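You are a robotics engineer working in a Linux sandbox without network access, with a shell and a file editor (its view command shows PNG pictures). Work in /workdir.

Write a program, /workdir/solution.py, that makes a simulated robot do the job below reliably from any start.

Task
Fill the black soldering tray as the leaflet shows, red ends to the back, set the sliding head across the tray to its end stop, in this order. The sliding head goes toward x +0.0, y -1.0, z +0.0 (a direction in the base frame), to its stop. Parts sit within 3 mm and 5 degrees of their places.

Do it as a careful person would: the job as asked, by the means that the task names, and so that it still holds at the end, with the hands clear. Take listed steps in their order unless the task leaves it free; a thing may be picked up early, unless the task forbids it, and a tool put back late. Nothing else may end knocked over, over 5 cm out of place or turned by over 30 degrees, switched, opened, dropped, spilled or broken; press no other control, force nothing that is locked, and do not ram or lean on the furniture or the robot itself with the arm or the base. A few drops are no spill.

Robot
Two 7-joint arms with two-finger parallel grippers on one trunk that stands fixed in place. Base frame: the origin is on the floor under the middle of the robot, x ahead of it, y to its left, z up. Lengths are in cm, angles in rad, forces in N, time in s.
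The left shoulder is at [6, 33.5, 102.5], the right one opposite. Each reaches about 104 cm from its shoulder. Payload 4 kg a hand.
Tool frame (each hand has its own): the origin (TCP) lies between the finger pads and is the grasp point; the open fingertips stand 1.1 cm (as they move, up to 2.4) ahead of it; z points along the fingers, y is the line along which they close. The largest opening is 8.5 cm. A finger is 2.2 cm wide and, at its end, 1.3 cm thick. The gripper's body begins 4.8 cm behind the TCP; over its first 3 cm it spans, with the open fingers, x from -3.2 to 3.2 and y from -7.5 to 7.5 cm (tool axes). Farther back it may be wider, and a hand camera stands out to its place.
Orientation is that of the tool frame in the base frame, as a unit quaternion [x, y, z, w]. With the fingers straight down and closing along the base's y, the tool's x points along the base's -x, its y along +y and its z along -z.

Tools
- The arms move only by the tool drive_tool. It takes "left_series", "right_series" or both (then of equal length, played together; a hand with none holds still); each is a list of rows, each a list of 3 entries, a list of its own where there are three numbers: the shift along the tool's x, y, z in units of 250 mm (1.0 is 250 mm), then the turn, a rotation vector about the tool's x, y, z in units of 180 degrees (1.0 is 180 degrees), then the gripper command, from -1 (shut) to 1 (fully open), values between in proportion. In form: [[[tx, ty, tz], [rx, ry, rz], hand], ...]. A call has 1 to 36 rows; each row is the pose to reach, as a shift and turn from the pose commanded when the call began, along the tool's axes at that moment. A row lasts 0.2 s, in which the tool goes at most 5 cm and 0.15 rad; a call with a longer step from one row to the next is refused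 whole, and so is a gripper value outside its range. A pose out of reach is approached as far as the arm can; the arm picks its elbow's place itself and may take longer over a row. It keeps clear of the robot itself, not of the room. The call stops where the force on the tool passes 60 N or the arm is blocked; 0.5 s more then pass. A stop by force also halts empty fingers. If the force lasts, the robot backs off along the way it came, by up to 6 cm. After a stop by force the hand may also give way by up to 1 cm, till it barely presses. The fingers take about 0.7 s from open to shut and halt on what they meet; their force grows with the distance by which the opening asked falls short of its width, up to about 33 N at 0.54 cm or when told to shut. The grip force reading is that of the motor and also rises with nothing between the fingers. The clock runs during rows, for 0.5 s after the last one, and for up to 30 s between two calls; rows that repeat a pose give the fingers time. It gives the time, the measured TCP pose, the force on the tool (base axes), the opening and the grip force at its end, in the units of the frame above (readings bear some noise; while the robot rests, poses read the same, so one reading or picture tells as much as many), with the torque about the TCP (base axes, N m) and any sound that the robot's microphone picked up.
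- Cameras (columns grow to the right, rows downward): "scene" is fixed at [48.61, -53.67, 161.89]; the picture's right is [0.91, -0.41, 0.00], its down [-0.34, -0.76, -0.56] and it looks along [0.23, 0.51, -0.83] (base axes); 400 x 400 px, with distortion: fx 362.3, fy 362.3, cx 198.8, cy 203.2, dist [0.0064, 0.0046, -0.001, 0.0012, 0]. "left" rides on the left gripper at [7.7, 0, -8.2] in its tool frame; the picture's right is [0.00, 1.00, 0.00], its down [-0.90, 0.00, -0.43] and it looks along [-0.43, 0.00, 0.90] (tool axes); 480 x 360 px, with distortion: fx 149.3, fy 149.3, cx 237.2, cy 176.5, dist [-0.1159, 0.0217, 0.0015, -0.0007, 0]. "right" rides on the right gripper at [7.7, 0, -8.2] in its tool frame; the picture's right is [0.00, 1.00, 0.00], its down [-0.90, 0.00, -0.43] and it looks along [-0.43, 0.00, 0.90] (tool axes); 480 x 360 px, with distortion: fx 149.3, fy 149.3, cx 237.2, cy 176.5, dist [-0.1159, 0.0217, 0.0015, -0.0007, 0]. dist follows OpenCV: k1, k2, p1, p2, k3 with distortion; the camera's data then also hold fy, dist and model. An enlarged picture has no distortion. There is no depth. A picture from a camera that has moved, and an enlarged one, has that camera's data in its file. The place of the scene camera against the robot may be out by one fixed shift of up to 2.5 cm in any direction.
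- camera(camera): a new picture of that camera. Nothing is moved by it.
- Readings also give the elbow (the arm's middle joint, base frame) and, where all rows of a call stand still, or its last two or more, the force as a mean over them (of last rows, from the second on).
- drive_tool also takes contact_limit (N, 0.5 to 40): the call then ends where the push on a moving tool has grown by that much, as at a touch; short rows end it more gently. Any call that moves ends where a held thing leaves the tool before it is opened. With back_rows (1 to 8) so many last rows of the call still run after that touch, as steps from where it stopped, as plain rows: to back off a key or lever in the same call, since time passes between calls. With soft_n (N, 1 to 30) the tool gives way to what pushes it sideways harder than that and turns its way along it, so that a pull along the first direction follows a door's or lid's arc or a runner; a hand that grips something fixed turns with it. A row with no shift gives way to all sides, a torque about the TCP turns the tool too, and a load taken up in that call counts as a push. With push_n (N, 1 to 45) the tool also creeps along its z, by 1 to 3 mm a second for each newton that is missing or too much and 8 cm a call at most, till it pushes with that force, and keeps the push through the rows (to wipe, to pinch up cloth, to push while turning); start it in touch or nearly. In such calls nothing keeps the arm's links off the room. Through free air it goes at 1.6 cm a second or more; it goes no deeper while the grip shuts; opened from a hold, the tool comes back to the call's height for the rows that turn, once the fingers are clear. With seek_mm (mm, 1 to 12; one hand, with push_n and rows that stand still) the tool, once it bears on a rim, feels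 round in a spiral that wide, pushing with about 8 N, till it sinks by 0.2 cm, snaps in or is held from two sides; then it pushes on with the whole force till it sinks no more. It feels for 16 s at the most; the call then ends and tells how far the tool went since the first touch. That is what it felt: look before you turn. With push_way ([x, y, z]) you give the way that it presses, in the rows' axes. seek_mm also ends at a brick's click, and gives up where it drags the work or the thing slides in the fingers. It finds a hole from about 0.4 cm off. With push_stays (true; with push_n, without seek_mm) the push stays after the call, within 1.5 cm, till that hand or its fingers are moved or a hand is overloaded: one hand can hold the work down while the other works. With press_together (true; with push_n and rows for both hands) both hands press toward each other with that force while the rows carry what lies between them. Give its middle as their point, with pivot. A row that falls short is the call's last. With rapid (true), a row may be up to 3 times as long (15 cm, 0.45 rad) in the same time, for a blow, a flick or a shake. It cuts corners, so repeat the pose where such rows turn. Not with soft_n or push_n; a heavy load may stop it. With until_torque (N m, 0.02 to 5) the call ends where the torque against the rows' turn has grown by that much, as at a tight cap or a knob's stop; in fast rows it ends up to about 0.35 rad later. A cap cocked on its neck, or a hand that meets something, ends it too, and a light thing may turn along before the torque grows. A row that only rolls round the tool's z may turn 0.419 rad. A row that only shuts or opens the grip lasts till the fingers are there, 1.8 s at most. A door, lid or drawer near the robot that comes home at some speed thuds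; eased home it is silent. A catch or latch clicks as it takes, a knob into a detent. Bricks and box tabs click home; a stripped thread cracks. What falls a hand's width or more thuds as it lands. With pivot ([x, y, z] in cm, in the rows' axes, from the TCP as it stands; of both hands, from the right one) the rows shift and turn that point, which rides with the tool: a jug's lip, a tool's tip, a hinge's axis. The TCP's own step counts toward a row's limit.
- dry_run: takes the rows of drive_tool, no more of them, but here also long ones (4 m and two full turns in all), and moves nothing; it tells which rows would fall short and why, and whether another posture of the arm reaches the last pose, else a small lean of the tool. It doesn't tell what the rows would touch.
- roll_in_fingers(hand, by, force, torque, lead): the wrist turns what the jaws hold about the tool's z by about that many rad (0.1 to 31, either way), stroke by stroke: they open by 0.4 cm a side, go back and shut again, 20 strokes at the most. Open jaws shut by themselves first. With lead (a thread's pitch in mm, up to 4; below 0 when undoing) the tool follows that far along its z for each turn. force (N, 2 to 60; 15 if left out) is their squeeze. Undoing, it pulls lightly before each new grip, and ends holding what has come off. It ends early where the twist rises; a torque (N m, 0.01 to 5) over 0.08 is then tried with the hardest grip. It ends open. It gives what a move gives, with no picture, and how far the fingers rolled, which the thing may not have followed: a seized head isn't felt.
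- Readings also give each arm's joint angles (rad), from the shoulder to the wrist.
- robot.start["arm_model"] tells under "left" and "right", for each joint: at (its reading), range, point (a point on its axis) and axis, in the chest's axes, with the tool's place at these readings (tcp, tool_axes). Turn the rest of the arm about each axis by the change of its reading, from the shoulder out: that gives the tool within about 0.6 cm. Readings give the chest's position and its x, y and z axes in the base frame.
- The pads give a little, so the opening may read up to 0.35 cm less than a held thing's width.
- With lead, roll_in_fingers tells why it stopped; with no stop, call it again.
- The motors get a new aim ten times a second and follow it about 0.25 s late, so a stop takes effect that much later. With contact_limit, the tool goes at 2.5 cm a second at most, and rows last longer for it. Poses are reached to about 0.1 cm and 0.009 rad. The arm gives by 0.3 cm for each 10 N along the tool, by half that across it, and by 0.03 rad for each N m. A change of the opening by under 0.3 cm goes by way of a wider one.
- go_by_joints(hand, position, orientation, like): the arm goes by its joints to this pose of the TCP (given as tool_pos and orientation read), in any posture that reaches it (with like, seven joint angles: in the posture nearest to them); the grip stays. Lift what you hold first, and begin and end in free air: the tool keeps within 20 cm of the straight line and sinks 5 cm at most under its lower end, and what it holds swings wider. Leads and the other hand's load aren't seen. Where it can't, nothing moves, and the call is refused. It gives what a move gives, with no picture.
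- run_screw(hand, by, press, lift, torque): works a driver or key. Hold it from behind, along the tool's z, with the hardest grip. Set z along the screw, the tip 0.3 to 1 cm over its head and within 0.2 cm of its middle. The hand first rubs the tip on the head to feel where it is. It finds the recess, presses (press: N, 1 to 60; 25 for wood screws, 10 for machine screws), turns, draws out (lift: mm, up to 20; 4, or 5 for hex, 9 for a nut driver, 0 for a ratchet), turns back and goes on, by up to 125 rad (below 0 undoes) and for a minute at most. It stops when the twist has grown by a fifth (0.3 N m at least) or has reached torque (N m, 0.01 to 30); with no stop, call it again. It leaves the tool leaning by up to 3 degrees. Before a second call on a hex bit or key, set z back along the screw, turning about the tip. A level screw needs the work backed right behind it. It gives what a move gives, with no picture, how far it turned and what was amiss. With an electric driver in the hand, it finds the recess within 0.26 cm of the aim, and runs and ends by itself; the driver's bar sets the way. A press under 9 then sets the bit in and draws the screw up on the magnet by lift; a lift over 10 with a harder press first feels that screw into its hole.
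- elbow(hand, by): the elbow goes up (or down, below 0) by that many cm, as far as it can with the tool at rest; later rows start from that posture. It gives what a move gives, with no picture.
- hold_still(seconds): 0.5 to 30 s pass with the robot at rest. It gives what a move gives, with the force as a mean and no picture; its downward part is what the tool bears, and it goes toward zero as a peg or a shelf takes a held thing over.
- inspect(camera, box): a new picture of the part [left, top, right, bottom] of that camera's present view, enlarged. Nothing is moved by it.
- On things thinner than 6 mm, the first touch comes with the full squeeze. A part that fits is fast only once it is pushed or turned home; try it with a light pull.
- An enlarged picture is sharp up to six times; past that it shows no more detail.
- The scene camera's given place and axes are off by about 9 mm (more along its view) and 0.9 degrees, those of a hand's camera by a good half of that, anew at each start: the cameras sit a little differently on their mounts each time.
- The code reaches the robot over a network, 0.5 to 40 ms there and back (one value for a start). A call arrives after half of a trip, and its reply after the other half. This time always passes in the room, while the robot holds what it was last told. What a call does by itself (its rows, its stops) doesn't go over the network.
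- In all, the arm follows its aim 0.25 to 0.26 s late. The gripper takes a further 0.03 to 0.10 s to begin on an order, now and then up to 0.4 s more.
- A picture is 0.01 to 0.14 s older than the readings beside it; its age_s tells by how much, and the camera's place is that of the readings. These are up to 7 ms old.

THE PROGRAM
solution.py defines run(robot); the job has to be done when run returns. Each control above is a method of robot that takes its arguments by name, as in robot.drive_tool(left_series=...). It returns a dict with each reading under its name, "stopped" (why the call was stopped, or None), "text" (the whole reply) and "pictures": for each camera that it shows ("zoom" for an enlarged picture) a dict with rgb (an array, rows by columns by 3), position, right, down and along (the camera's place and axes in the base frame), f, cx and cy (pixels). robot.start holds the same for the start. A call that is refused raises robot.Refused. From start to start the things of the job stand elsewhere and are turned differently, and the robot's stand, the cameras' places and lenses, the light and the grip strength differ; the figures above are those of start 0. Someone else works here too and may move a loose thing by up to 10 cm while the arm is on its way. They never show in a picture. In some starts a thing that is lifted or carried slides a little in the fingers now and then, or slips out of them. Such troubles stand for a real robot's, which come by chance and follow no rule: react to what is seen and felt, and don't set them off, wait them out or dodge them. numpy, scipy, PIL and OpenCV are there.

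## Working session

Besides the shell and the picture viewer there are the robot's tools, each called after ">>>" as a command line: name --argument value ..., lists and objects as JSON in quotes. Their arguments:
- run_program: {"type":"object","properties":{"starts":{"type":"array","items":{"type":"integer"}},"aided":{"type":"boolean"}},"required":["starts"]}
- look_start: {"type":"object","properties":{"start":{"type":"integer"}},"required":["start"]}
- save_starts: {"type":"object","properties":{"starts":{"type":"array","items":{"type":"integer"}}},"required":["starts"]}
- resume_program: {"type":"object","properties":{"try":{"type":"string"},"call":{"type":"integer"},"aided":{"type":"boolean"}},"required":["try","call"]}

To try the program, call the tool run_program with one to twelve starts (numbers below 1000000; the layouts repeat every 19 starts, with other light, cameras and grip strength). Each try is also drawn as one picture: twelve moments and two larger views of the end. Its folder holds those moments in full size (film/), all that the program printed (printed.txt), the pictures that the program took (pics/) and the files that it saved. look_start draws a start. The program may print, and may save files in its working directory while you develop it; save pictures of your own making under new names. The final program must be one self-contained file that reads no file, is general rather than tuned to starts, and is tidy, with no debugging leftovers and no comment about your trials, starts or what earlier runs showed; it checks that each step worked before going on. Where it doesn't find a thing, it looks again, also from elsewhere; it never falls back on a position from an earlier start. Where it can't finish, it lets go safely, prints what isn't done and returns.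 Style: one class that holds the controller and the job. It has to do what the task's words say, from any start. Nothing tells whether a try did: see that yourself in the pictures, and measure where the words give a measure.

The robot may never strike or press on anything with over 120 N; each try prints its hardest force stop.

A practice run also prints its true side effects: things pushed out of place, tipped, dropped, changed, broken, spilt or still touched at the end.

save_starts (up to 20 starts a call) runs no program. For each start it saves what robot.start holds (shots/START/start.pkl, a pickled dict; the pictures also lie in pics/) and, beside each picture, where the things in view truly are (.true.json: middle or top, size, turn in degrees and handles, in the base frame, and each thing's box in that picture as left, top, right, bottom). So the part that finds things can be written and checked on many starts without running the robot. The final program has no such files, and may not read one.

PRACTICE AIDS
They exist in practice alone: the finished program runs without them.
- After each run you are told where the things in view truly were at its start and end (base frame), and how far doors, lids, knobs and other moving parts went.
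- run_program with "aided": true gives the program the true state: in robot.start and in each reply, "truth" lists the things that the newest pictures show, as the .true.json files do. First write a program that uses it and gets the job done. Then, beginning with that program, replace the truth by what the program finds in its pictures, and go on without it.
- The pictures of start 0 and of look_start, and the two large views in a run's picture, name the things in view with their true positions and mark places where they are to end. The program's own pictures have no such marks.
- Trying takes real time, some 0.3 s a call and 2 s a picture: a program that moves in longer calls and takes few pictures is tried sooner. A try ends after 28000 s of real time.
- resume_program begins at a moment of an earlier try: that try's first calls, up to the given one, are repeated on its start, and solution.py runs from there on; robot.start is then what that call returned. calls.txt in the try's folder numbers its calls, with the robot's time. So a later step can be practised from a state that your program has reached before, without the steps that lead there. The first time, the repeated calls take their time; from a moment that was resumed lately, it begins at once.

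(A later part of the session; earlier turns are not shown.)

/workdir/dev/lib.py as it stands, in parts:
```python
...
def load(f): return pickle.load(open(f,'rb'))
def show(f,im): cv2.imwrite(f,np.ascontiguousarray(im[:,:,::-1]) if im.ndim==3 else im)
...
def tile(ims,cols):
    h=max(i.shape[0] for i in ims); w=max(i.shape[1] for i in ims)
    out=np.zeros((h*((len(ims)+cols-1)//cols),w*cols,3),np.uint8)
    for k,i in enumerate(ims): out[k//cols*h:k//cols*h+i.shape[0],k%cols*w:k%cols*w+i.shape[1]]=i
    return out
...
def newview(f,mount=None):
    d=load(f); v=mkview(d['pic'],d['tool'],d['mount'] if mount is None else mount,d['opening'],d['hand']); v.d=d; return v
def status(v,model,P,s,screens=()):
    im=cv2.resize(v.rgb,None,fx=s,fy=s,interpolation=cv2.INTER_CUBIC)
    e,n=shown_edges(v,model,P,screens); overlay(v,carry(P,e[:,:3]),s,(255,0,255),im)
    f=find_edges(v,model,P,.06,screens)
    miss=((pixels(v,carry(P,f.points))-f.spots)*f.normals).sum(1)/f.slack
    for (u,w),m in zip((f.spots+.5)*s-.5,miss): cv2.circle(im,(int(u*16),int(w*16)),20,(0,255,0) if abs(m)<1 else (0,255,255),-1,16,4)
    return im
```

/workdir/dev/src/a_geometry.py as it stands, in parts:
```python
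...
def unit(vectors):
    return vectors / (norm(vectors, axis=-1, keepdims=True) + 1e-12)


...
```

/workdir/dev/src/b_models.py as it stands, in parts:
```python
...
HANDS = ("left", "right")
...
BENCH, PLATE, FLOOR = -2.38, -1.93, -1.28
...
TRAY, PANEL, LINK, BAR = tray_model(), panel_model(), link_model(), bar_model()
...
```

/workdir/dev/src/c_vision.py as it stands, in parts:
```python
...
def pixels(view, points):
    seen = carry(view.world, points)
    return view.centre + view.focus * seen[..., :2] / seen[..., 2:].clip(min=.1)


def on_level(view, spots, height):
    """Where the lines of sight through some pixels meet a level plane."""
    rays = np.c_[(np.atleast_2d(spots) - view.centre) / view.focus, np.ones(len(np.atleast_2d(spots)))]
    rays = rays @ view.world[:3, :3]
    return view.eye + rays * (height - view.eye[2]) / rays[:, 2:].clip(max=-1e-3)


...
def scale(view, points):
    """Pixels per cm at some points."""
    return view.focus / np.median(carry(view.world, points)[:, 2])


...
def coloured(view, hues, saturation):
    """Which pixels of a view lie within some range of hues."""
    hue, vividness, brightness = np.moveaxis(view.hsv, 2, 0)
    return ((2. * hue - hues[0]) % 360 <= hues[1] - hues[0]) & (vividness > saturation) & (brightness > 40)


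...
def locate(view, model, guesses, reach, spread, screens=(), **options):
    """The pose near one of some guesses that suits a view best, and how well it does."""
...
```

```bash
cd /workdir; cat /tmp/w/v1.py; cat /tmp/w/v2.py; cat dev/lg2.sh; dev/lg2.sh 033_start100 'FILL 11' | cut -c1-170 | head -130
```

```text
exec(open('/workdir/dev/lib.py').read())
ims=[]
for a in sys.argv[1:]:
    run,ks=a.split(':')
    for k in ks.split(','):
        d=load(f'/workdir/runs/{run}/v{int(k):03d}.pkl'); im=d['pic']['rgb'].copy()
        s=480/im.shape[1]; im=cv2.resize(im,None,fx=s,fy=s,interpolation=cv2.INTER_AREA)
        cv2.putText(im,f'{run} {k} {d["who"]}',(4,14),0,.45,(255,255,0)); ims.append(im)
show('/tmp/w/a.png',tile(ims,3))
exec(open('/workdir/dev/lib.py').read())
ims=[]
for a in sys.argv[1:]:
    run,ks=a.split(':')
    for k in ks.split(','):
        v=newview(f'/workdir/runs/{run}/v{int(k):03d}.pkl'); d=v.d; im=d['pic']['rgb'].copy()
        p=d['point'] if d['hold'] is None else (v.tool@d['hold'][1])[:3,3]
        u,w=pixels(v,p); h=int(2.2*scale(v,p[None])); im=cv2.getRectSubPix(im,(2*h,2*h),(u,w))
        im=cv2.resize(im,(360,360),interpolation=cv2.INTER_CUBIC)
        cv2.putText(im,f'{run[4:]} {k} {d["who"]}',(4,14),0,.45,(255,255,0)); ims.append(im)
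show('/tmp/w/a.png',tile(ims,4))
#!/bin/bash
# lg2.sh RUN FROM [TO]: compact log
sed -n "/$2/,${3:-\$}p" /workdir/runs/$1/log.txt | sed 's/ q=\[[^]]*\]//; s/contact_limit/c/; s/the force on the tool.*//; s/drive //; s/  */ /g' | cut -c1-170 | grep -v 'local tray'
# FILL 11 link call 239 t 553.5
# PLAN left link [61.604 20.732 74.886] cost 32.762 room 0.9 att [ 2. 10. -190.] None 8.5 [-0. -0. 4.2]
 [240] t=559.9 l n=1 p=[70.46, -4.6, 82.82] F=[0.2, 0.5, -0.7] w=2.01 g=0.0 
 [241] t=567.1 l n=32 p=[60.68, 17.82, 79.56] F=[-0.6, -0.7, 0.0] w=2.01 g=0.1 
 [242] t=568.5 l n=1 p=[60.68, 17.82, 79.56] F=[0.0, -0.3, 0.6] w=8.51 g=0.0 
 [243] look 80 sight left [61.6 20.7 74.9] r=4.1
# sight 0.938 [-0.261 -0.048 -0.069 0.001 0.082 0.097]
# room now 0.042 stretch 62.38
# PLAN left link [61.806 20.802 74.715] cost 32.963 room 0.9 att [ -5. -13. -20.] None 8.5 [-0. -0. 4.2]
 [244] t=574.6 l n=1 p=[60.68, 17.82, 79.56] F=[-0.4, -1.0, 0.6] w=1.94 g=0.1 
 [245] t=582.6 l n=36 p=[61.2, 17.94, 79.47] F=[-0.1, 0.1, 1.2] w=1.94 g=0.1 
 [246] t=583.7 l n=3 p=[61.21, 17.98, 79.49] F=[-0.1, -0.5, 0.5] w=1.94 g=0.1 
 [247] t=585.1 l n=1 p=[61.21, 17.98, 79.49] F=[-0.5, 0.4, 0.9] w=8.55 g=0.1 
 [248] look 81 sight left [61.8 20.8 74.7] r=4.1
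# sight 1.0 [ 0.291 0.076 -0.017 -0.002 -0.073 -0.105]
# room now 1.998 stretch 50.616
 [249] t=589.4 l n=19 p=[61.18, 17.91, 75.74] F=[-0.2, 0.5, 1.5] w=8.55 g=0.0 {'c': 4, 'soft_n': 30} stopped in row 19 (left hand): 
 [250] t=590.4 l n=3 p=[61.19, 17.84, 75.75] F=[0.2, 1.0, 1.1] w=8.55 g=0.2 {'c': 4, 'soft_n': 30} stopped in row 3 (left hand): 
# approach left 0.559
 [251] t=592.5 l n=8 p=[61.43, 17.7, 79.39] F=[-1.2, 0.5, 0.2] w=8.55 g=0.1 {'c': 12, 'soft_n': 30} 
# MISHAP a link could not be gripped
# PLAN left link [61.64 20.821 74.965] cost 23.68 room 0.9 att [ 0. -0. -171.] 0.84 2.5 [-0. -0. 4.2]
 [252] t=597.2 l n=1 p=[61.43, 17.71, 79.34] F=[-0.2, -0.5, -0.4] w=2.51 g=0.0 
 [253] t=604.7 l n=34 p=[61.06, 20.58, 80.5] F=[-0.1, 0.1, 0.1] w=2.51 g=0.0 
 [254] look 82 sight left [61.6 20.8 75. ] r=4.1
# sight 0.844 [-0.232 -0.212 -0.08 0.007 0.014 0.18 ]
# room now 2.375 stretch 54.222
 [255] t=607.3 l n=20 p=[61.23, 20.7, 78.44] F=[0.9, 0.6, 0.5] w=2.51 g=0.0 {'c': 4, 'soft_n': 30} stopped in row 10 (left hand): 
 [256] t=608.2 l n=12 p=[61.33, 20.81, 78.39] F=[-0.3, -0.4, -0.3] w=2.51 g=0.2 {'c': 4, 'soft_n': 30} stopped in row 2 (left hand): 
# approach left 2.305
 [257] t=609.5 l n=4 p=[61.31, 20.72, 80.26] F=[-0.4, -0.6, 0.1] w=2.51 g=0.0 {'c': 12, 'soft_n': 30} 
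# MISHAP a link could not be gripped
# PLAN left link [61.922 20.75 74.821] cost 33.36 room 0.9 att [ 4. -22. 10.] None 8.5 [0. 0. 4.2]
 [258] t=617.3 l n=1 p=[61.3, 20.73, 80.21] F=[-0.5, -0.5, -0.3] w=2.06 g=0.1 
 [259] t=625.3 l n=36 p=[61.09, 23.68, 80.74] F=[-0.7, -0.2, -0.1] w=2.06 g=0.1 
 [260] t=627.2 l n=7 p=[61.67, 23.8, 79.62] F=[0.5, 1.0, 0.0] w=2.06 g=0.0 
 [261] t=628.6 l n=1 p=[61.67, 23.79, 79.64] F=[-0.4, 0.2, -0.5] w=8.52 g=0.1 
 [262] look 83 sight left [61.9 20.7 74.8] r=4.1
# sight 0.962 [ 0.211 0.12 -0.008 -0.049 0.08 -0.043]
# room now 0.088 stretch 48.604
# PLAN left link [61.755 20.827 74.98 ] cost 22.829 room 0.9 att [ 0. 0. -130.] 0.84 2.5 [ 0. -0. 4.2]
 [263] t=633.7 l n=1 p=[61.67, 23.79, 79.63] F=[0.8, 0.7, -0.2] w=2.55 g=0.0 
 [264] t=641.6 l n=35 p=[60.96, 20.52, 80.45] F=[0.0, -0.8, -0.5] w=2.55 g=0.1 
 [265] look 84 sight left [61.8 20.8 75. ] r=4.1
# sight 0.917 [ 0.062 0.038 -0.043 -0.01 0.018 -0.004]
# room now 2.672 stretch 57.48
 [266] t=645.4 l n=18 p=[61.07, 20.53, 77.01] F=[0.3, -0.4, 0.1] w=2.55 g=0.0 {'c': 4, 'soft_n': 30} stopped in row 16 (left hand): 
 [267] t=646.5 l n=4 p=[61.22, 20.39, 77.06] F=[0.1, 0.2, 0.0] w=2.54 g=0.2 {'c': 4, 'soft_n': 30} stopped in row 3 (left hand): 
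# approach left 0.685
 [268] t=647.5 l n=1 p=[61.23, 20.37, 77.09] F=[0.5, -0.1, 0.4] w=1.82 g=24.5 
 [269] t=648.4 l n=1 p=[61.2, 20.4, 77.07] F=[0.1, 0.1, 0.1] w=2.46 g=0.0 
 [270] t=650.5 l n=8 p=[61.22, 20.54, 80.42] F=[0.5, 0.2, 0.2] w=2.46 g=0.0 {'c': 12, 'soft_n': 30} 
# MISHAP a link could not be gripped
 [271] t=657.7 l n=32 p=[51.46, 26.15, 91.74] F=[-0.5, 0.1, 0.3] w=8.51 g=0.0 
 [272] look 85 survey left [56.5 26. 73.9] r=15.8
 [273] look 86 notice left [61.4 21.5 75.2] r=3.7
# identify link 1.0 [61.276 21.498 75.078 1.937 0.31 -1.68 ]
 [274] t=660.2 l n=6 p=[57.72, 21.53, 82.39] F=[0.8, -0.1, -0.5] w=8.51 g=0.0 
 [275] look 87 examine left [61.3 21.5 75.1] r=4.0
 [276] t=664.1 l n=15 p=[60.16, 22.85, 83.15] F=[0.0, 0.2, -0.6] w=8.51 g=0.0 
 [277] look 88 examine left [61.3 21.5 75.1] r=4.0
 [278] t=669.6 l n=23 p=[62.47, 28.6, 79.01] F=[0.2, 0.0, -0.5] w=8.47 g=0.0 
 [279] look 89 examine left [61.3 21.5 75.1] r=4.0
# EXAMINE 0.504 3 [61.438 21.376 75.045] tilt 82.983
 [280] t=694.2 l n=31 p=[51.4, 6.05, 91.87] F=[0.2, 0.1, 0.1] w=8.52 g=0.2 
 [281] look 90 survey left [56.5 6. 73.9] r=15.8
 [282] look 91 notice left [61.6 21.2 75.2] r=3.7
# identify link 0.892 [61.376 21.217 75.252 -1.994 -1.759 1.076]
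 [283] t=699.4 l n=8 p=[57.75, 21.32, 82.71] F=[0.0, 0.5, 0.4] w=8.52 g=0.1 
 [284] look 92 examine left [61.4 21.2 75.3] r=4.0
 [285] t=703.2 l n=15 p=[60.25, 22.38, 83.3] F=[-0.1, -0.7, 0.0] w=8.52 g=0.0 
 [286] look 93 examine left [61.4 21.2 75.3] r=4.0
 [287] t=708.7 l n=22 p=[62.48, 28.19, 79.28] F=[-0.9, -0.2, -0.2] w=8.52 g=0.1 
 [288] look 94 examine left [61.4 21.2 75.3] r=4.0
# EXAMINE 0.546 3 [61.471 21.468 75.01 ] tilt 20.608
 [289] t=735.9 l n=31 p=[65.34, 33.08, 91.74] F=[0.1, 0.2, -0.4] w=8.52 g=0.1 
 [290] look 95 survey left [70.5 33. 73.9] r=15.8
 [291] t=738.7 l n=11 p=[65.36, 5.97, 91.73] F=[-0.6, -0.6, 0.2] w=8.52 g=0.0 
 [292] look 96 survey left [70.5 6. 73.9] r=15.8
 [293] look 97 notice left [61.6 21.3 75.2] r=3.7
# identify link 0.907 [61.5 21.319 75.067 -0.704 2.161 -1.487]
 [294] t=742.0 l n=9 p=[57.78, 21.27, 82.47] F=[0.4, -0.4, 0.1] w=8.52 g=0.0 
 [295] look 98 examine left [61.5 21.3 75.1] r=4.0
 [296] t=745.7 l n=15 p=[60.59, 22.49, 83.12] F=[0.1, -0.4, 0.0] w=8.48 g=0.0 
 [297] look 99 examine left [61.5 21.3 75.1] r=4.0
 [298] t=751.4 l n=23 p=[62.8, 28.25, 79.04] F=[0.1, -0.8, -0.3] w=8.48 g=0.0 
 [299] look 100 examine left [61.5 21.3 75.1] r=4.0
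# EXAMINE 0.57 3 [61.347 21.531 74.974] tilt 19.924
 [300] t=779.7 l n=31 p=[59.52, 44.03, 92.01] F=[-0.3, 0.4, 0.5] w=8.53 g=0.1 
 [301] look 101 survey left [64.5 44. 73.9] r=15.8
 [302] t=782.8 l n=12 p=[78.03, 30.35, 89.0] F=[-0.6, -0.1, -0.8] w=8.53 g=0.0 
 [303] look 102 survey left [87.5 25. 73.9] r=15.8
 [304] t=785.9 l n=12 p=[79.36, 37.94, 91.96] F=[0.8, 0.1, 0.2] w=8.53 g=0.1 
 [305] look 103 survey left [84.5 38. 73.9] r=15.8
 [306] t=789.4 l n=14 p=[46.08, 34.96, 104.95] F=[0.6, 0.4, 0.5] w=8.53 g=0.1 
 [307] t=792.6 r n=13 p=[65.42, -9.84, 91.81] F=[0.2, 0.0, 0.5] w=8.5 g=0.0 
 [308] look 104 survey right [ 70.5 -10. 73.9] r=15.8
 [309] look 105 notice right [ 65.7 -19.3 75.2] r=3.7
# identify link 0.833 [ 65.601 -19.04 75.337 -0.018 -3.129 -0.043]
 [310] look 106 notice right [ 65.7 -21.7 75.2] r=3.7
# identify link 0.825 [ 65.6 -22.047 75.244 -0.008 -3.136 -0.005]
 [311] t=800.2 r n=6 p=[64.06, -19.08, 83.25] F=[0.5, -0.2, 1.3] w=8.5 g=0.0 
 [312] look 107 examine right [ 65.6 -19. 75.3] r=4.0
 [313] t=803.2 r n=12 p=[64.67, -20.19, 83.34] F=[0.7, 0.1, 0.5] w=8.5 g=0.1 
 [314] look 108 examine right [ 65.6 -19. 75.3] r=4.0
 [315] t=806.3 r n=12 p=[65.89, -20.51, 83.28] F=[-0.4, 0.3, -0.2] w=8.5 g=0.0 
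 [316] look 109 examine right [ 65.6 -19. 75.3] r=4.0
# EXAMINE 0.721 3 [ 65.505 -19.697 74.686] tilt 55.7
 [317] t=834.8 r n=22 p=[64.04, -22.0, 83.29] F=[-0.4, -0.1, -1.1] w=8.5 g=0.1 
 [318] look 110 examine right [ 65.6 -22. 75.2] r=4.0
 [319] t=837.8 r n=12 p=[64.62, -23.23, 83.24] F=[0.7, 0.3, -0.2] w=8.5 g=0.0 
 [320] look 111 examine right [ 65.6 -22. 75.2] r=4.0
 [321] t=840.8 r n=12 p=[65.9, -23.55, 83.34] F=[-1.2, -0.4, -0.3] w=8.5 g=0.1 
 [322] look 112 examine right [ 65.6 -22. 75.2] r=4.0
# EXAMINE 0.753 3 [ 65.585 -22.284 75.169] tilt 132.979
# PLAN right link [ 65.505 -19.697 74.686] cost 15.888 room 0.591 att [10. 3. 94.] 1.4 2.7 [ 0.215 -0.765 4.124]
 [323] t=872.1 r n=1 p=[65.9, -23.54, 83.35] F=[-0.6, 0.2, -0.6] w=2.77 g=0.1 
 [324] t=873.9 r n=6 p=[65.91, -21.38, 80.96] F=[0.6, 0.0, -0.3] w=2.77 g=0.0 
 [325] look 113 sight right [ 65.5 -19.7 74.7] r=4.1
# sight 0.708 [-0.072 0.608 0.13 0.024 -0.025 -0.025]
# room now 0.808 stretch 61.823
 [326] t=878.0 r n=17 p=[65.89, -20.54, 77.59] F=[0.0, 0.5, 0.0] w=2.77 g=0.1 {'c': 4, 'soft_n': 30} 
# approach left 0.009
 [327] t=879.0 r n=1 p=[65.88, -20.54, 77.59] F=[-0.6, 0.3, -1.3] w=0.0 g=20.0 
 [328] t=880.1 r n=1 p=[65.89, -20.54, 77.59] F=[0.0, -0.7, 0.0] w=2.66 g=0.0 
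 [329] t=882.5 r n=9 p=[66.02, -21.24, 81.64] F=[-0.5, -0.8, 0.0] w=2.66 g=0.1 {'c': 12, 'soft_n': 30} 
# MISHAP a link could not be gripped
# PLAN right link [ 65.585 -22.284 75.169] cost 18.051 room 0.9 att [-37. -16. 113.] 1.4 3.0 [ 0. -0. 4.2]
 [330] t=910.7 r n=1 p=[66.0, -21.24, 81.6] F=[0.0, 0.0, -1.1] w=3.0 g=0.0 
 [331] t=914.5 r n=16 p=[65.26, -21.42, 81.25] F=[0.1, -0.6, 0.2] w=3.0 g=0.0 
```

```bash
cd /workdir; python3 /tmp/w/v1.py 033_start100:80,82,85,86,87,88,89,104,105,107,110,113
```

```text
(no output)
```

View /tmp/w/a.png

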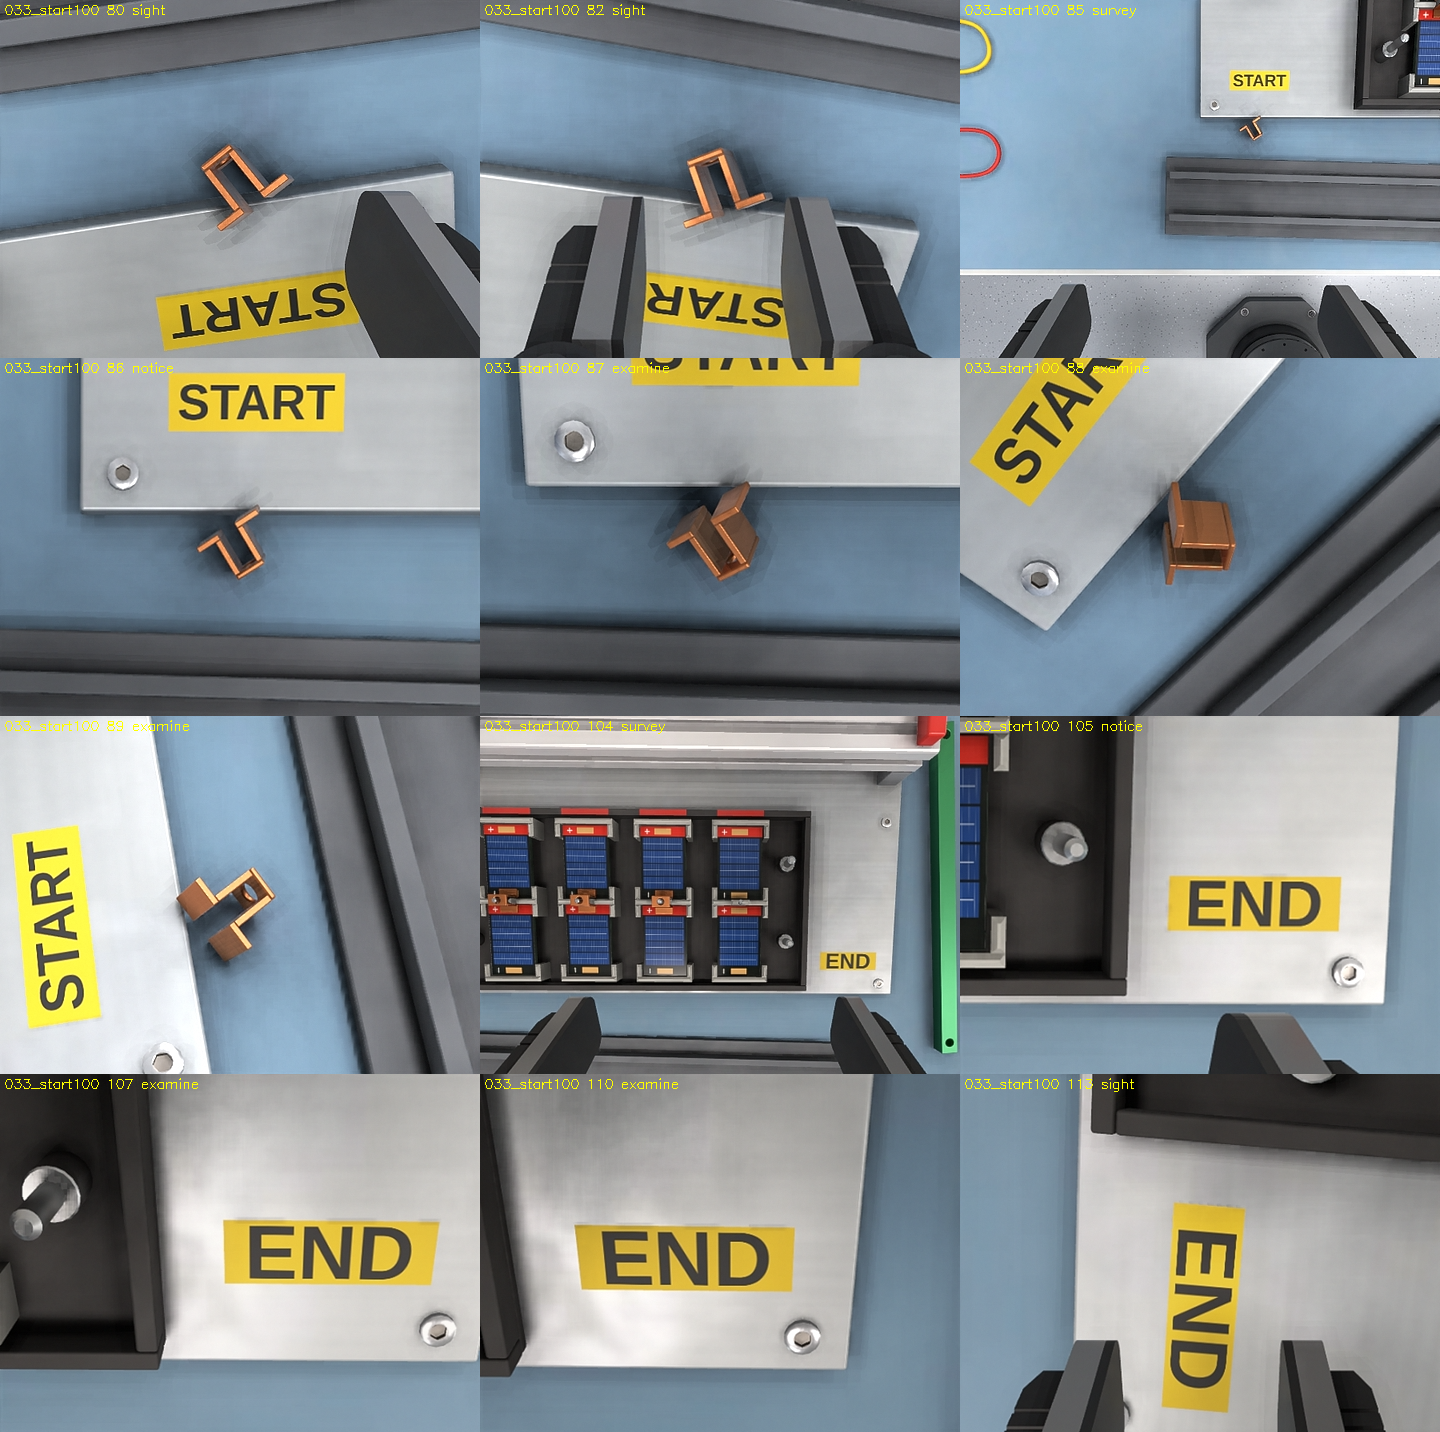

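```bash
cd /workdir; dev/lg2.sh 033_start102 'FILL 11' 'FILL 12' | grep -E '^#|look' | cut -c1-150; cat dev/lib.py
```

```text
import glob,pickle,sys,os,time
exec(''.join(open(_f).read() for _f in sorted(glob.glob('/workdir/dev/src/[a-y]_*.py'))))
np.set_printoptions(suppress=True,precision=3,linewidth=170)
def load(f): return pickle.load(open(f,'rb'))
def show(f,im): cv2.imwrite(f,np.ascontiguousarray(im[:,:,::-1]) if im.ndim==3 else im)
def mkview(pic,tool,mount,opening,hand=None):
    T=tool@mount
    return Record(rgb=pic['rgb'],hsv=cv2.cvtColor(cv2.GaussianBlur(pic['rgb'],(0,0),.7),cv2.COLOR_RGB2HSV),image=np.log(cv2.GaussianBlur(pic['rgb'].astype(np.float32),(0,0),.7)+20),focus=pic['f'],centre=np.array([pic['cx'],pic['cy']]),world=inv(T),eye=T[:3,3],tool=tool,screens=[(tool,gripper_boxes(opening))],opening=opening,hand=hand)
def oldview(f,mount=None):
    d=load(f); h=d['hand']; r=d['read']
    tool=frame(r[h+'_tool_pos'],Rotation.from_quat(r[h+'_orientation']).as_rotvec())
    return mkview(d['pic'],tool,MOUNT if mount is None else mount,r[h+'_gripper_width'],h)
def overlay(v,P,s=2,col=(255,0,255),im=None,r=20):
    if im is None: im=cv2.resize(v.rgb,None,fx=s,fy=s,interpolation=cv2.INTER_CUBIC)
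    for u,w in (pixels(v,P)+.5)*s-.5:
        if abs(u)<5000 and abs(w)<5000: cv2.circle(im,(int(u*16),int(w*16)),r,col,-1,16,4)
    return im
def draw(v,model,T,s=2,col=(255,0,255),im=None,screens=()):
    e,n=shown_edges(v,model,T,screens); return overlay(v,carry(T,e[:,:3]),s,col,im)
def wire(v,T,boxes,s=2,col=(255,0,255),im=None):
    if im is None: im=cv2.resize(v.rgb,None,fx=s,fy=s,interpolation=cv2.INTER_CUBIC)
    for b in boxes:
        C=np.array(list(product(b[0:2],b[2:4],b[4:6]))); uv=(pixels(v,carry(T,C))+.5)*s-.5
        for i in range(8):
            for k in (1,2,4):
                if not i&k and abs(uv[[i,i|k]]).max()<5000: cv2.line(im,tuple((uv[i]*16).astype(int)),tuple((uv[i|k]*16).astype(int)),col,1,16,4)
    return im
def tile(ims,cols):
    h=max(i.shape[0] for i in ims); w=max(i.shape[1] for i in ims)
    out=np.zeros((h*((len(ims)+cols-1)//cols),w*cols,3),np.uint8)
    for k,i in enumerate(ims): out[k//cols*h:k//cols*h+i.shape[0],k%cols*w:k%cols*w+i.shape[1]]=i
    return out
def yaw(T): return np.degrees(np.arctan2(T[1,0],T[0,0]))
def ortho(v,T,x0,x1,y0,y1,res=0.02,step=1):
    X,Y=np.meshgrid(np.arange(x1,x0,-res),np.arange(y1,y0,-res),indexing='ij')
    uv=pixels(v,carry(T,np.stack([X,Y,0*X],-1))).astype(np.float32)
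    im=cv2.remap(v.rgb,uv[...,0],uv[...,1],cv2.INTER_CUBIC)
    xs=np.arange(np.floor(x1/step)*step,x0,-step); ys=np.arange(np.floor(y1/step)*step,y0,-step)
    for x in xs:
        r=int(round((x1-x)/res)); cv2.putText(im,f'{x:g}',(2,r+4),0,0.35,(255,0,255))
        for y in ys: cv2.circle(im,(int(round((y1-y)/res)),r),1,(255,0,255),-1)
    for y in ys: cv2.putText(im,f'{y:g}',(int(round((y1-y)/res))-6,12),0,0.35,(255,0,255))
    return im
def newview(f,mount=None):
    d=load(f); v=mkview(d['pic'],d['tool'],d['mount'] if mount is None else mount,d['opening'],d['hand']); v.d=d; return v
def status(v,model,P,s,screens=()):
    im=cv2.resize(v.rgb,None,fx=s,fy=s,interpolation=cv2.INTER_CUBIC)
    e,n=shown_edges(v,model,P,screens); overlay(v,carry(P,e[:,:3]),s,(255,0,255),im)
    f=find_edges(v,model,P,.06,screens)
    miss=((pixels(v,carry(P,f.points))-f.spots)*f.normals).sum(1)/f.slack
    for (u,w),m in zip((f.spots+.5)*s-.5,miss): cv2.circle(im,(int(u*16),int(w*16)),20,(0,255,0) if abs(m)<1 else (0,255,255),-1,16,4)
    return imsed: -e expression #1, char 11: unexpected ','
```

```bash
cd /workdir; dev/lg2.sh 033_start102 'FILL 11' '/FILL 12/' | grep -E '^#|look' | cut -c1-150
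```

```text
# FILL 11 link call 231 t 524.6
# PLAN left link [87.346 24.56 74.682] cost 14.582 room 0.817 att [-28. -20. -7.] 0.84 2.0 [0. 0. 4.2]
 [234] look 76 sight left [87.3 24.6 74.7] r=4.1
# sight 0.944 [ 0.271 0.158 -0.059 -0.004 -0.003 -0.019]
# room now 0.545 stretch 71.653
# approach left 0.014
 [241] look 77 look_at_slot left [ 70.5 -11.4 79.3] r=4.4
# hold 0.674 [-0.087 0.067 -0.001 -0.001 0.015 0.003] [-1.146 0.067 2.517]
# wide hold 0.587 [ 0.008 0.062 -0.506 -0.003 0.057 0.001]
# INSERT link wobble 0.0 left 2.71
 [246] look 78 look_at_slot left [ 70.5 -11.4 79.2] r=4.4
# hold 0.565 [ 0.006 -0.027 -0.004 -0.001 -0.006 0.001] [-1.154 0.04 2.518]
# wide hold 0.521 [ 0.16 -0.044 -0.663 -0.001 0.03 -0.002]
# INSERT link wobble 0.1 left 2.173
 [251] look 79 look_at_slot left [ 70.5 -11.4 79.3] r=4.4
# hold 0.705 [-0.011 0.007 -0.003 -0. 0.013 0.002] [-1.145 0.047 2.525]
# wide hold 0.511 [ 0.126 -0.006 -0.665 -0.001 0.058 -0.001]
# INSERT link wobble 0.15 left 2.277
 [256] look 80 look_at_slot left [ 70.5 -11.4 79.3] r=4.4
# hold 0.644 [-0.01 -0.008 -0.004 -0. -0.003 0. ] [-1.138 0.038 2.533]
# wide hold 0.689 [ 0.099 -0.013 -0.5 -0. 0.025 -0.001]
# INSERT link wobble 0.1 left 2.223
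# ASIDE [69.505 31.919 74.695] tilt 0.0 att [-24. 0. -90.]
 [266] look 81 survey left [70.5 32.9 74. ] r=15.8
 [267] look 82 notice left [69.9 32.1 75.3] r=3.7
# identify link 0.969 [69.9 32.044 74.766 -0.009 -0.005 1.568]
# PLAN left link [69.901 32.042 74.713] cost 4.208 room 0.9 att [-30. 0. -90.] 0.84 2.0 [0. 0. 4.2]
 [270] look 83 sight left [69.9 32. 74.7] r=4.1
# sight 0.881 [ 0.059 0.03 -0.005 -0.003 -0.002 -0.015]
# room now 3.0 stretch 65.858
# approach left 0.003
 [276] look 84 look_at_slot left [ 70.5 -11.4 79.3] r=4.4
# hold 0.806 [-0.045 0.025 -0.003 -0. -0.038 -0. ] [-0.484 0.025 2.292]
# wide hold 0.568 [ 0.098 0.021 -0.974 -0. -0.104 -0.001]
# INSERT link wobble 0.0 left 0.018
 [280] look 85 look_at_slot left [ 70.5 -11.4 75.9] r=4.4
# SEATED link 0.742 0.126 [-0.063 -0.074 0. -0.014 0.006 0.015]
 [282] look 86 look_at_slot left [70.5 7.2 75.9] r=4.4
# SEATED link 0.769 0.093 [ 0.031 0.008 0.064 -0.007 -0.006 0.018]
 [283] look 87 look_at_slot left [70.5 1. 75.9] r=4.4
# SEATED link 0.701 0.085 [ 0.031 -0.041 0.042 -0.003 -0.013 -0.01 ]
 [284] look 88 look_at_slot left [70.5 -5.2 75.9] r=4.4
# SEATED link 0.775 0.099 [-0.022 0.061 0.033 -0.004 -0.01 -0.022]
 [285] look 89 look_at_slot left [ 70.5 -11.4 75.9] r=4.4
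# SEATED link 0.827 0.137 [-0.091 -0.076 -0.015 -0.029 -0.004 -0.005]
# FILL 12 bar call 285 t 664.9
```

```bash
cd /workdir; cat > /tmp/w/h1.py <<'E'
exec(open('/workdir/dev/lib.py').read())
ims=[]
for a in sys.argv[1:]:
    run,ks=a.split(':')
    for k in ks.split(','):
        v=newview(f'/workdir/runs/{run}/v{int(k):03d}.pkl'); d=v.d
        P=v.tool@d['hold'][1]
        pose,q=locate(v,LINK.gripped,[P],.14,np.r_[.14,.1,.04,.01,.03,.01],ways=[unit(np.cross(v.tool[:3,1],(0,0,1)))])
        for im in (cv2.resize(v.rgb,None,fx=3,fy=3,interpolation=cv2.INTER_CUBIC),status(v,LINK.gripped,pose,3)):
            u,w=pixels(v,P[:3,3])*3; h=int(3*2.4*scale(v,P[None,:3,3])); im=cv2.getRectSubPix(im,(2*h,2*h),(u,w))
            im=cv2.resize(im,(480,480),interpolation=cv2.INTER_AREA); cv2.putText(im,f'{k} {q:.2f}',(4,14),0,.45,(255,255,0)); ims.append(im)
show('/tmp/w/a.png',tile(ims,4))
E
python3 /tmp/w/h1.py 033_start102:77,78,80,84; dev/lg2.sh 033_start102 'FILL 11' '/ASIDE/' | grep -vE '^#|look' | cut -c1-130
```

```text
 [232] t=541.2 l n=1 p=[70.38, -4.45, 82.9] F=[-0.5, -0.4, -0.1] w=2.01 g=0.0 
 [233] t=554.3 l n=30 p=[87.91, 25.62, 81.52] F=[1.2, 0.2, -1.1] w=2.01 g=0.0 
 [235] t=558.5 l n=18 p=[87.62, 25.53, 77.42] F=[-0.3, 0.7, -0.6] w=2.01 g=0.1 {'c': 7, 'soft_n': 3} 
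 [236] t=559.5 l n=1 p=[87.64, 25.61, 77.54] F=[-0.6, -0.9, 2.1] w=0.92 g=37.4 
 [237] t=561.8 l n=9 p=[87.54, 25.47, 81.52] F=[-0.1, -0.2, -0.1] w=0.92 g=37.2 {'c': 12, 'soft_n': 5} 
 [238] t=572.0 l n=36 p=[69.86, -8.64, 84.22] F=[0.4, 0.6, 0.4] w=0.92 g=36.9 
 [239] t=573.1 l n=3 p=[71.06, -11.49, 84.1] F=[0.2, -0.2, 0.9] w=0.92 g=36.8 
 [240] t=574.1 l n=2 p=[70.79, -11.57, 83.5] F=[-0.5, 0.3, 0.7] w=0.92 g=36.7 {'c': 4, 'soft_n': 30} 
 [242] t=576.9 l n=27 p=[70.38, -11.34, 81.96] F=[-0.9, 0.3, 0.3] w=0.92 g=36.9 {'c': 5, 'soft_n': 30} stopped in row 9 (left hand
 [243] t=578.2 l n=24 p=[70.24, -11.3, 81.92] F=[0.4, 0.6, 0.9] w=0.92 g=36.7 {'c': 5, 'soft_n': 30} stopped in row 4 (left hand):
 [244] t=579.1 l n=2 p=[70.38, -11.38, 82.61] F=[-0.8, 0.0, 0.2] w=0.92 g=37.1 {'c': 12, 'soft_n': 30} 
 [245] t=579.9 l n=1 p=[70.43, -11.49, 82.86] F=[-0.1, -0.3, -0.4] w=0.92 g=36.4 {'c': 4, 'soft_n': 30} 
 [247] t=584.8 l n=36 p=[70.52, -11.36, 81.83] F=[0.4, -0.2, 0.8] w=0.92 g=36.4 {'c': 8, 'soft_n': 30} stopped in row 19 (left han
 [248] t=587.7 l n=36 p=[70.54, -11.33, 81.83] F=[-0.5, -0.5, 1.3] w=0.9 g=36.8 {'c': 8, 'soft_n': 30} stopped in row 12 (left han
 [249] t=588.9 l n=3 p=[70.61, -11.34, 83.15] F=[0.4, 1.0, 0.3] w=0.9 g=37.0 {'c': 12, 'soft_n': 30} 
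 [250] t=589.6 l n=1 p=[70.59, -11.37, 83.14] F=[0.0, 0.8, -1.0] w=0.9 g=36.7 {'c': 4, 'soft_n': 30} 
 [252] t=593.7 l n=36 p=[70.52, -11.33, 81.9] F=[-0.5, 0.4, 0.7] w=0.9 g=37.0 {'c': 8, 'soft_n': 30} stopped in row 16 (left hand)
 [253] t=596.5 l n=36 p=[70.54, -11.07, 81.87] F=[0.1, -0.7, 0.4] w=0.9 g=36.6 {'c': 8, 'soft_n': 30} stopped in row 12 (left hand
 [254] t=597.6 l n=3 p=[70.5, -11.11, 83.16] F=[0.6, 0.0, -0.2] w=0.9 g=36.8 {'c': 12, 'soft_n': 30} 
 [255] t=598.4 l n=1 p=[70.68, -11.24, 82.96] F=[-0.5, -0.9, 0.1] w=0.9 g=36.6 {'c': 4, 'soft_n': 30} 
 [257] t=602.5 l n=36 p=[70.59, -11.15, 81.94] F=[-0.2, 0.5, 0.6] w=0.9 g=36.9 {'c': 8, 'soft_n': 30} stopped in row 16 (left hand
 [258] t=605.3 l n=36 p=[70.61, -11.24, 81.91] F=[0.0, 0.4, 0.7] w=0.9 g=37.1 {'c': 8, 'soft_n': 30} stopped in row 12 (left hand)
 [259] t=606.5 l n=3 p=[70.74, -11.16, 83.29] F=[-0.4, -0.1, 0.0] w=0.9 g=37.2 {'c': 12, 'soft_n': 30} 
```

View /tmp/w/a.png

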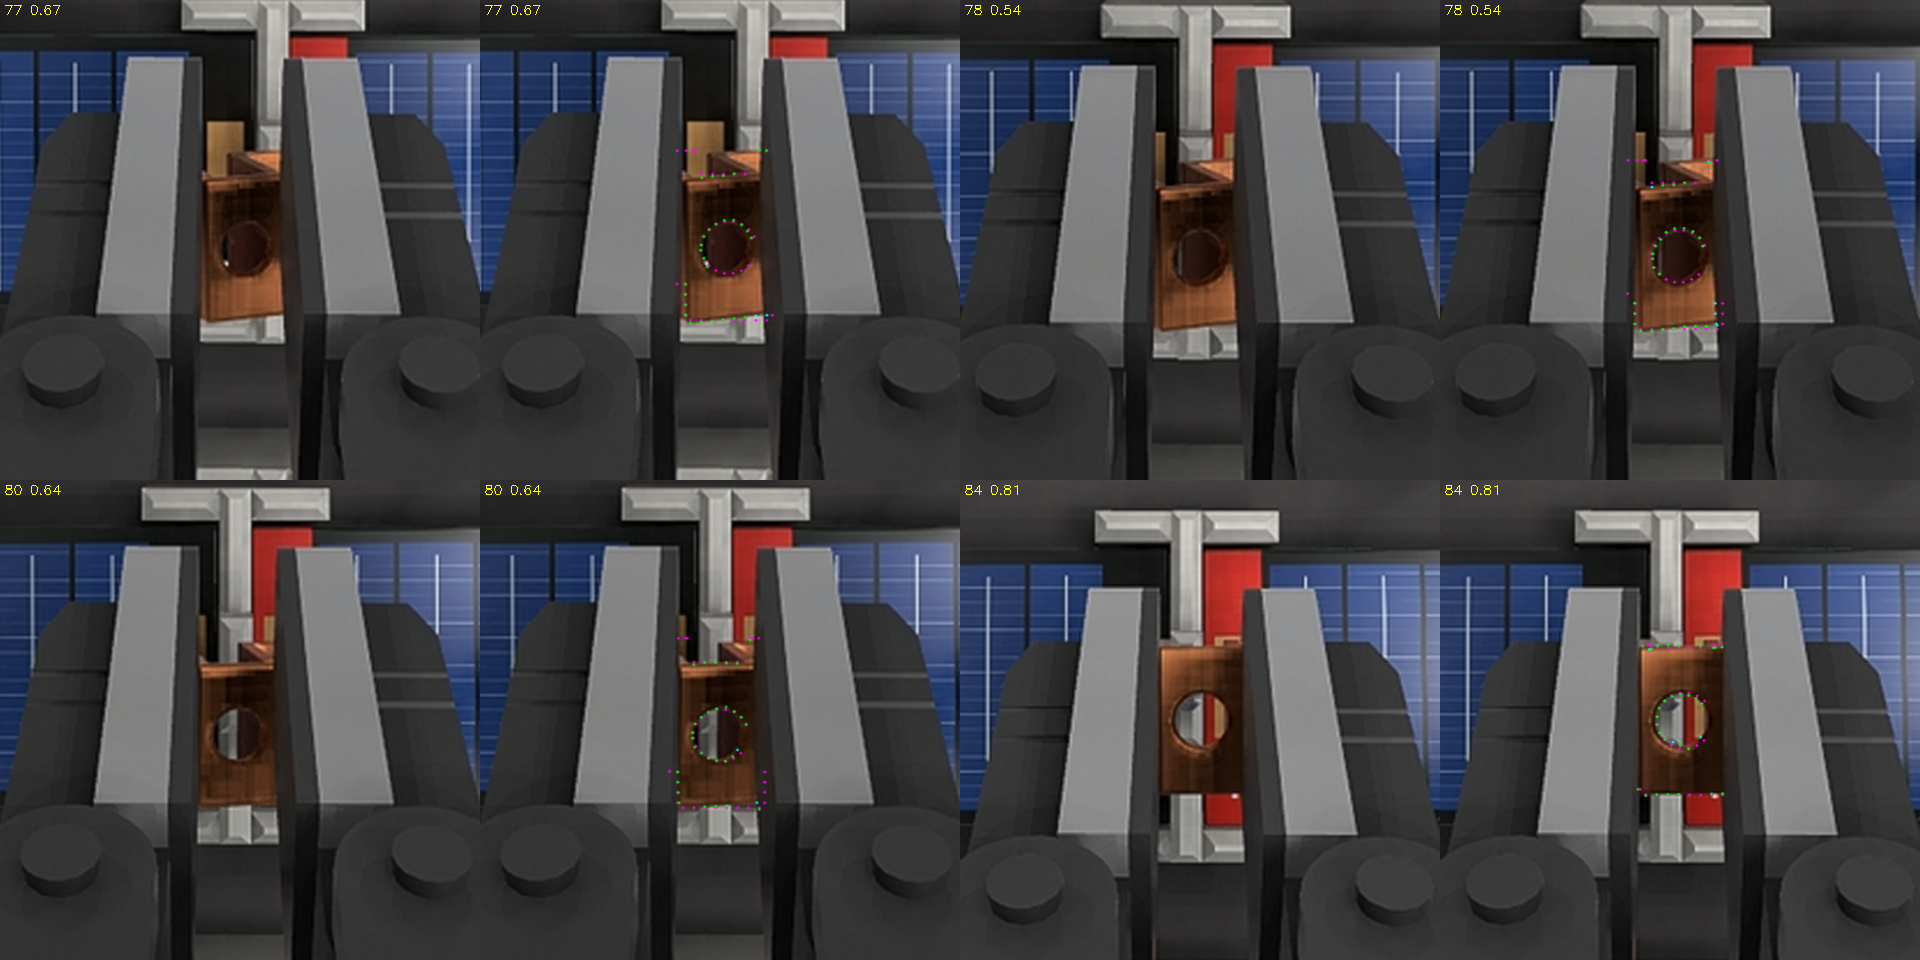

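```bash
cd /workdir; nproc; ls runs | tr '\n' ' '; cat > /tmp/w/hue.py <<'E'
exec(open('/workdir/dev/lib.py').read())
from multiprocessing import Pool
def one(run):
    out=[]
    for f in sorted(glob.glob(run+'/v*.pkl')):
        d=load(f)
        if d['who']!='survey': continue
        v=newview(f); H=d['tray'][2,3]+BENCH+1.3
        _, labels, sizes, _ = cv2.connectedComponentsWithStats(coloured(v, (12,70), 50).astype(np.uint8))
        for label in np.flatnonzero(sizes[1:, cv2.CC_STAT_AREA] > 30) + 1:
            m=labels==label
            pts=on_level(v,np.argwhere(m)[:,::-1],H); mid,sides,_=cv2.minAreaRect(pts[:,:2].astype(np.float32))
            h=2.*v.hsv[...,0][m]
            if 1.1<max(sides)<3.4 and min(sides)>.85: out.append(('link?',d['hand'],np.percentile(h,(5,50,95)),mid))
            elif abs(mid[0]-65.6)<2 and abs(abs(mid[1]+1)-20)<5 and 3.5<max(sides)<6: out.append(('label',d['hand'],np.percentile(h,(5,50,95)),mid))
    return run,out
runs=sorted(glob.glob('/workdir/runs/03[123]_*'))
for run,out in Pool(4).map(one,runs):
    s=run[-12:]
    for kind in('link?','label'):
        for h in HANDS:
            a=np.array([o[2] for o in out if o[0]==kind and o[1]==h])
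            if len(a): s+=f' | {kind} {h[0]} n={len(a)} med {a[:,1].min():.0f}-{a[:,1].max():.0f} p5 {a[:,0].min():.0f} p95 {np.median(a[:,2]):.0f}'
    print(s)
E
python3 /tmp/w/hue.py
```

```text
2
002_start1 003_start1 004_start1 005_start1 006_start1 007_start0 008_start11 008_start15 008_start16 008_start17 008_start2 008_start6 009_start11 009_start12 009_start15 009_start16 009_start6 009_start7 010_start0 011_start0 012_start0 013_start0 014_start1 015_start1 016_start6 017_start6 018_start6 019_start1 019_start3 019_start6 020_start1 020_start6 021_start1 021_start6 022_start1 023_start6 024_start0 024_start6 025_start6 026_start6 027_start6 028_start0 028_start16 029_start1 029_start7 030_start3 030_start6 031_start3 031_start6 032_start38 032_start40 032_start45 032_start49 032_start50 032_start53 032_start54 032_start55 033_start100 033_start101 033_start102 033_start103 033_start104 033_start105 033_start106 033_start107 033_start108 033_start109 033_start110 033_start111 s/031_start3 | link? l n=40 med 22-70 p5 12 p95 26 | link? r n=1 med 22-22 p5 12 p95 34 | label l n=18 med 50-52 p5 48 p95 52 | label r n=4 med 50-54 p5 46 p95 55
s/031_start6 | link? l n=35 med 16-48 p5 12 p95 22 | link? r n=6 med 22-24 p5 14 p95 24 | label l n=18 med 50-58 p5 48 p95 50 | label r n=13 med 52-54 p5 50 p95 58
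/032_start38 | link? l n=10 med 18-70 p5 14 p95 24 | link? r n=2 med 18-20 p5 12 p95 20 | label l n=4 med 48-48 p5 44 p95 48 | label r n=3 med 44-44 p5 38 p95 46
/032_start40 | link? l n=8 med 18-70 p5 14 p95 30 | link? r n=1 med 22-22 p5 14 p95 24 | label l n=4 med 50-52 p5 48 p95 53 | label r n=2 med 54-60 p5 52 p95 59
/032_start45 | link? l n=23 med 16-64 p5 12 p95 30 | link? r n=2 med 22-22 p5 14 p95 24 | label l n=6 med 44-46 p5 38 p95 46 | label r n=3 med 50-54 p5 50 p95 58
/032_start49 | link? l n=10 med 20-48 p5 16 p95 24 | link? r n=1 med 22-22 p5 12 p95 24 | label l n=4 med 50-52 p5 50 p95 55 | label r n=2 med 50-52 p5 48 p95 53
/032_start50 | link? l n=10 med 20-68 p5 14 p95 24 | link? r n=1 med 20-20 p5 12 p95 22 | label l n=4 med 46-48 p5 46 p95 48 | label r n=2 med 46-46 p5 44 p95 48
/032_start53 | link? l n=8 med 20-40 p5 12 p95 25 | link? r n=3 med 20-22 p5 12 p95 24 | label l n=5 med 50-52 p5 50 p95 54 | label r n=3 med 48-52 p5 46 p95 54
/032_start54 | link? l n=6 med 20-32 p5 14 p95 24 | link? r n=1 med 20-20 p5 14 p95 22 | label l n=5 med 52-52 p5 50 p95 56 | label r n=2 med 50-54 p5 48 p95 55
/032_start55 | link? l n=18 med 16-70 p5 12 p95 29 | label l n=7 med 50-50 p5 46 p95 52 | label r n=2 med 48-52 p5 46 p95 53
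033_start100 | link? l n=145 med 14-70 p5 12 p95 24 | link? r n=79 med 16-42 p5 12 p95 24 | label l n=48 med 48-60 p5 46 p95 58 | label r n=48 med 46-50 p5 44 p95 50
033_start101 | link? l n=5 med 20-38 p5 12 p95 22 | link? r n=1 med 20-20 p5 12 p95 22 | label l n=3 med 48-52 p5 48 p95 50 | label r n=2 med 46-46 p5 42 p95 47
033_start102 | link? l n=15 med 18-70 p5 14 p95 22 | link? r n=2 med 20-20 p5 12 p95 26 | label l n=6 med 48-48 p5 46 p95 48 | label r n=2 med 48-48 p5 46 p95 49
033_start103 | link? l n=6 med 20-30 p5 12 p95 28 | label l n=3 med 50-50 p5 48 p95 50 | label r n=2 med 48-50 p5 46 p95 50
033_start104 | link? l n=7 med 20-24 p5 16 p95 24 | link? r n=3 med 20-34 p5 12 p95 34 | label l n=5 med 50-50 p5 46 p95 52 | label r n=3 med 48-52 p5 46 p95 52
033_start105 | link? l n=12 med 18-48 p5 14 p95 23 | link? r n=1 med 22-22 p5 14 p95 24 | label l n=5 med 50-50 p5 48 p95 52 | label r n=2 med 50-52 p5 50 p95 53
033_start106 | link? l n=13 med 20-68 p5 12 p95 32 | link? r n=1 med 20-20 p5 12 p95 32 | label l n=4 med 50-54 p5 48 p95 53 | label r n=2 med 50-54 p5 48 p95 56
033_start107 | link? l n=13 med 16-46 p5 12 p95 24 | link? r n=2 med 22-22 p5 14 p95 26 | label l n=7 med 50-50 p5 48 p95 50 | label r n=4 med 50-50 p5 48 p95 52
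033_start108 | link? l n=7 med 22-70 p5 16 p95 26 | label l n=3 med 48-48 p5 44 p95 50 | label r n=2 med 48-48 p5 46 p95 50
033_start109 | link? l n=10 med 18-70 p5 14 p95 22 | link? r n=1 med 20-20 p5 14 p95 22 | label l n=4 med 46-46 p5 42 p95 48 | label r n=2 med 48-48 p5 46 p95 50
033_start110 | link? l n=10 med 20-48 p5 16 p95 25 | link? r n=1 med 22-22 p5 14 p95 24 | label l n=6 med 50-50 p5 50 p95 53 | label r n=2 med 50-52 p5 50 p95 53
033_start111 | link? l n=14 med 20-50 p5 12 p95 24 | link? r n=1 med 20-20 p5 14 p95 22 | label l n=8 med 52-54 p5 52 p95 56 | label r n=2 med 46-48 p5 44 p95 49
```

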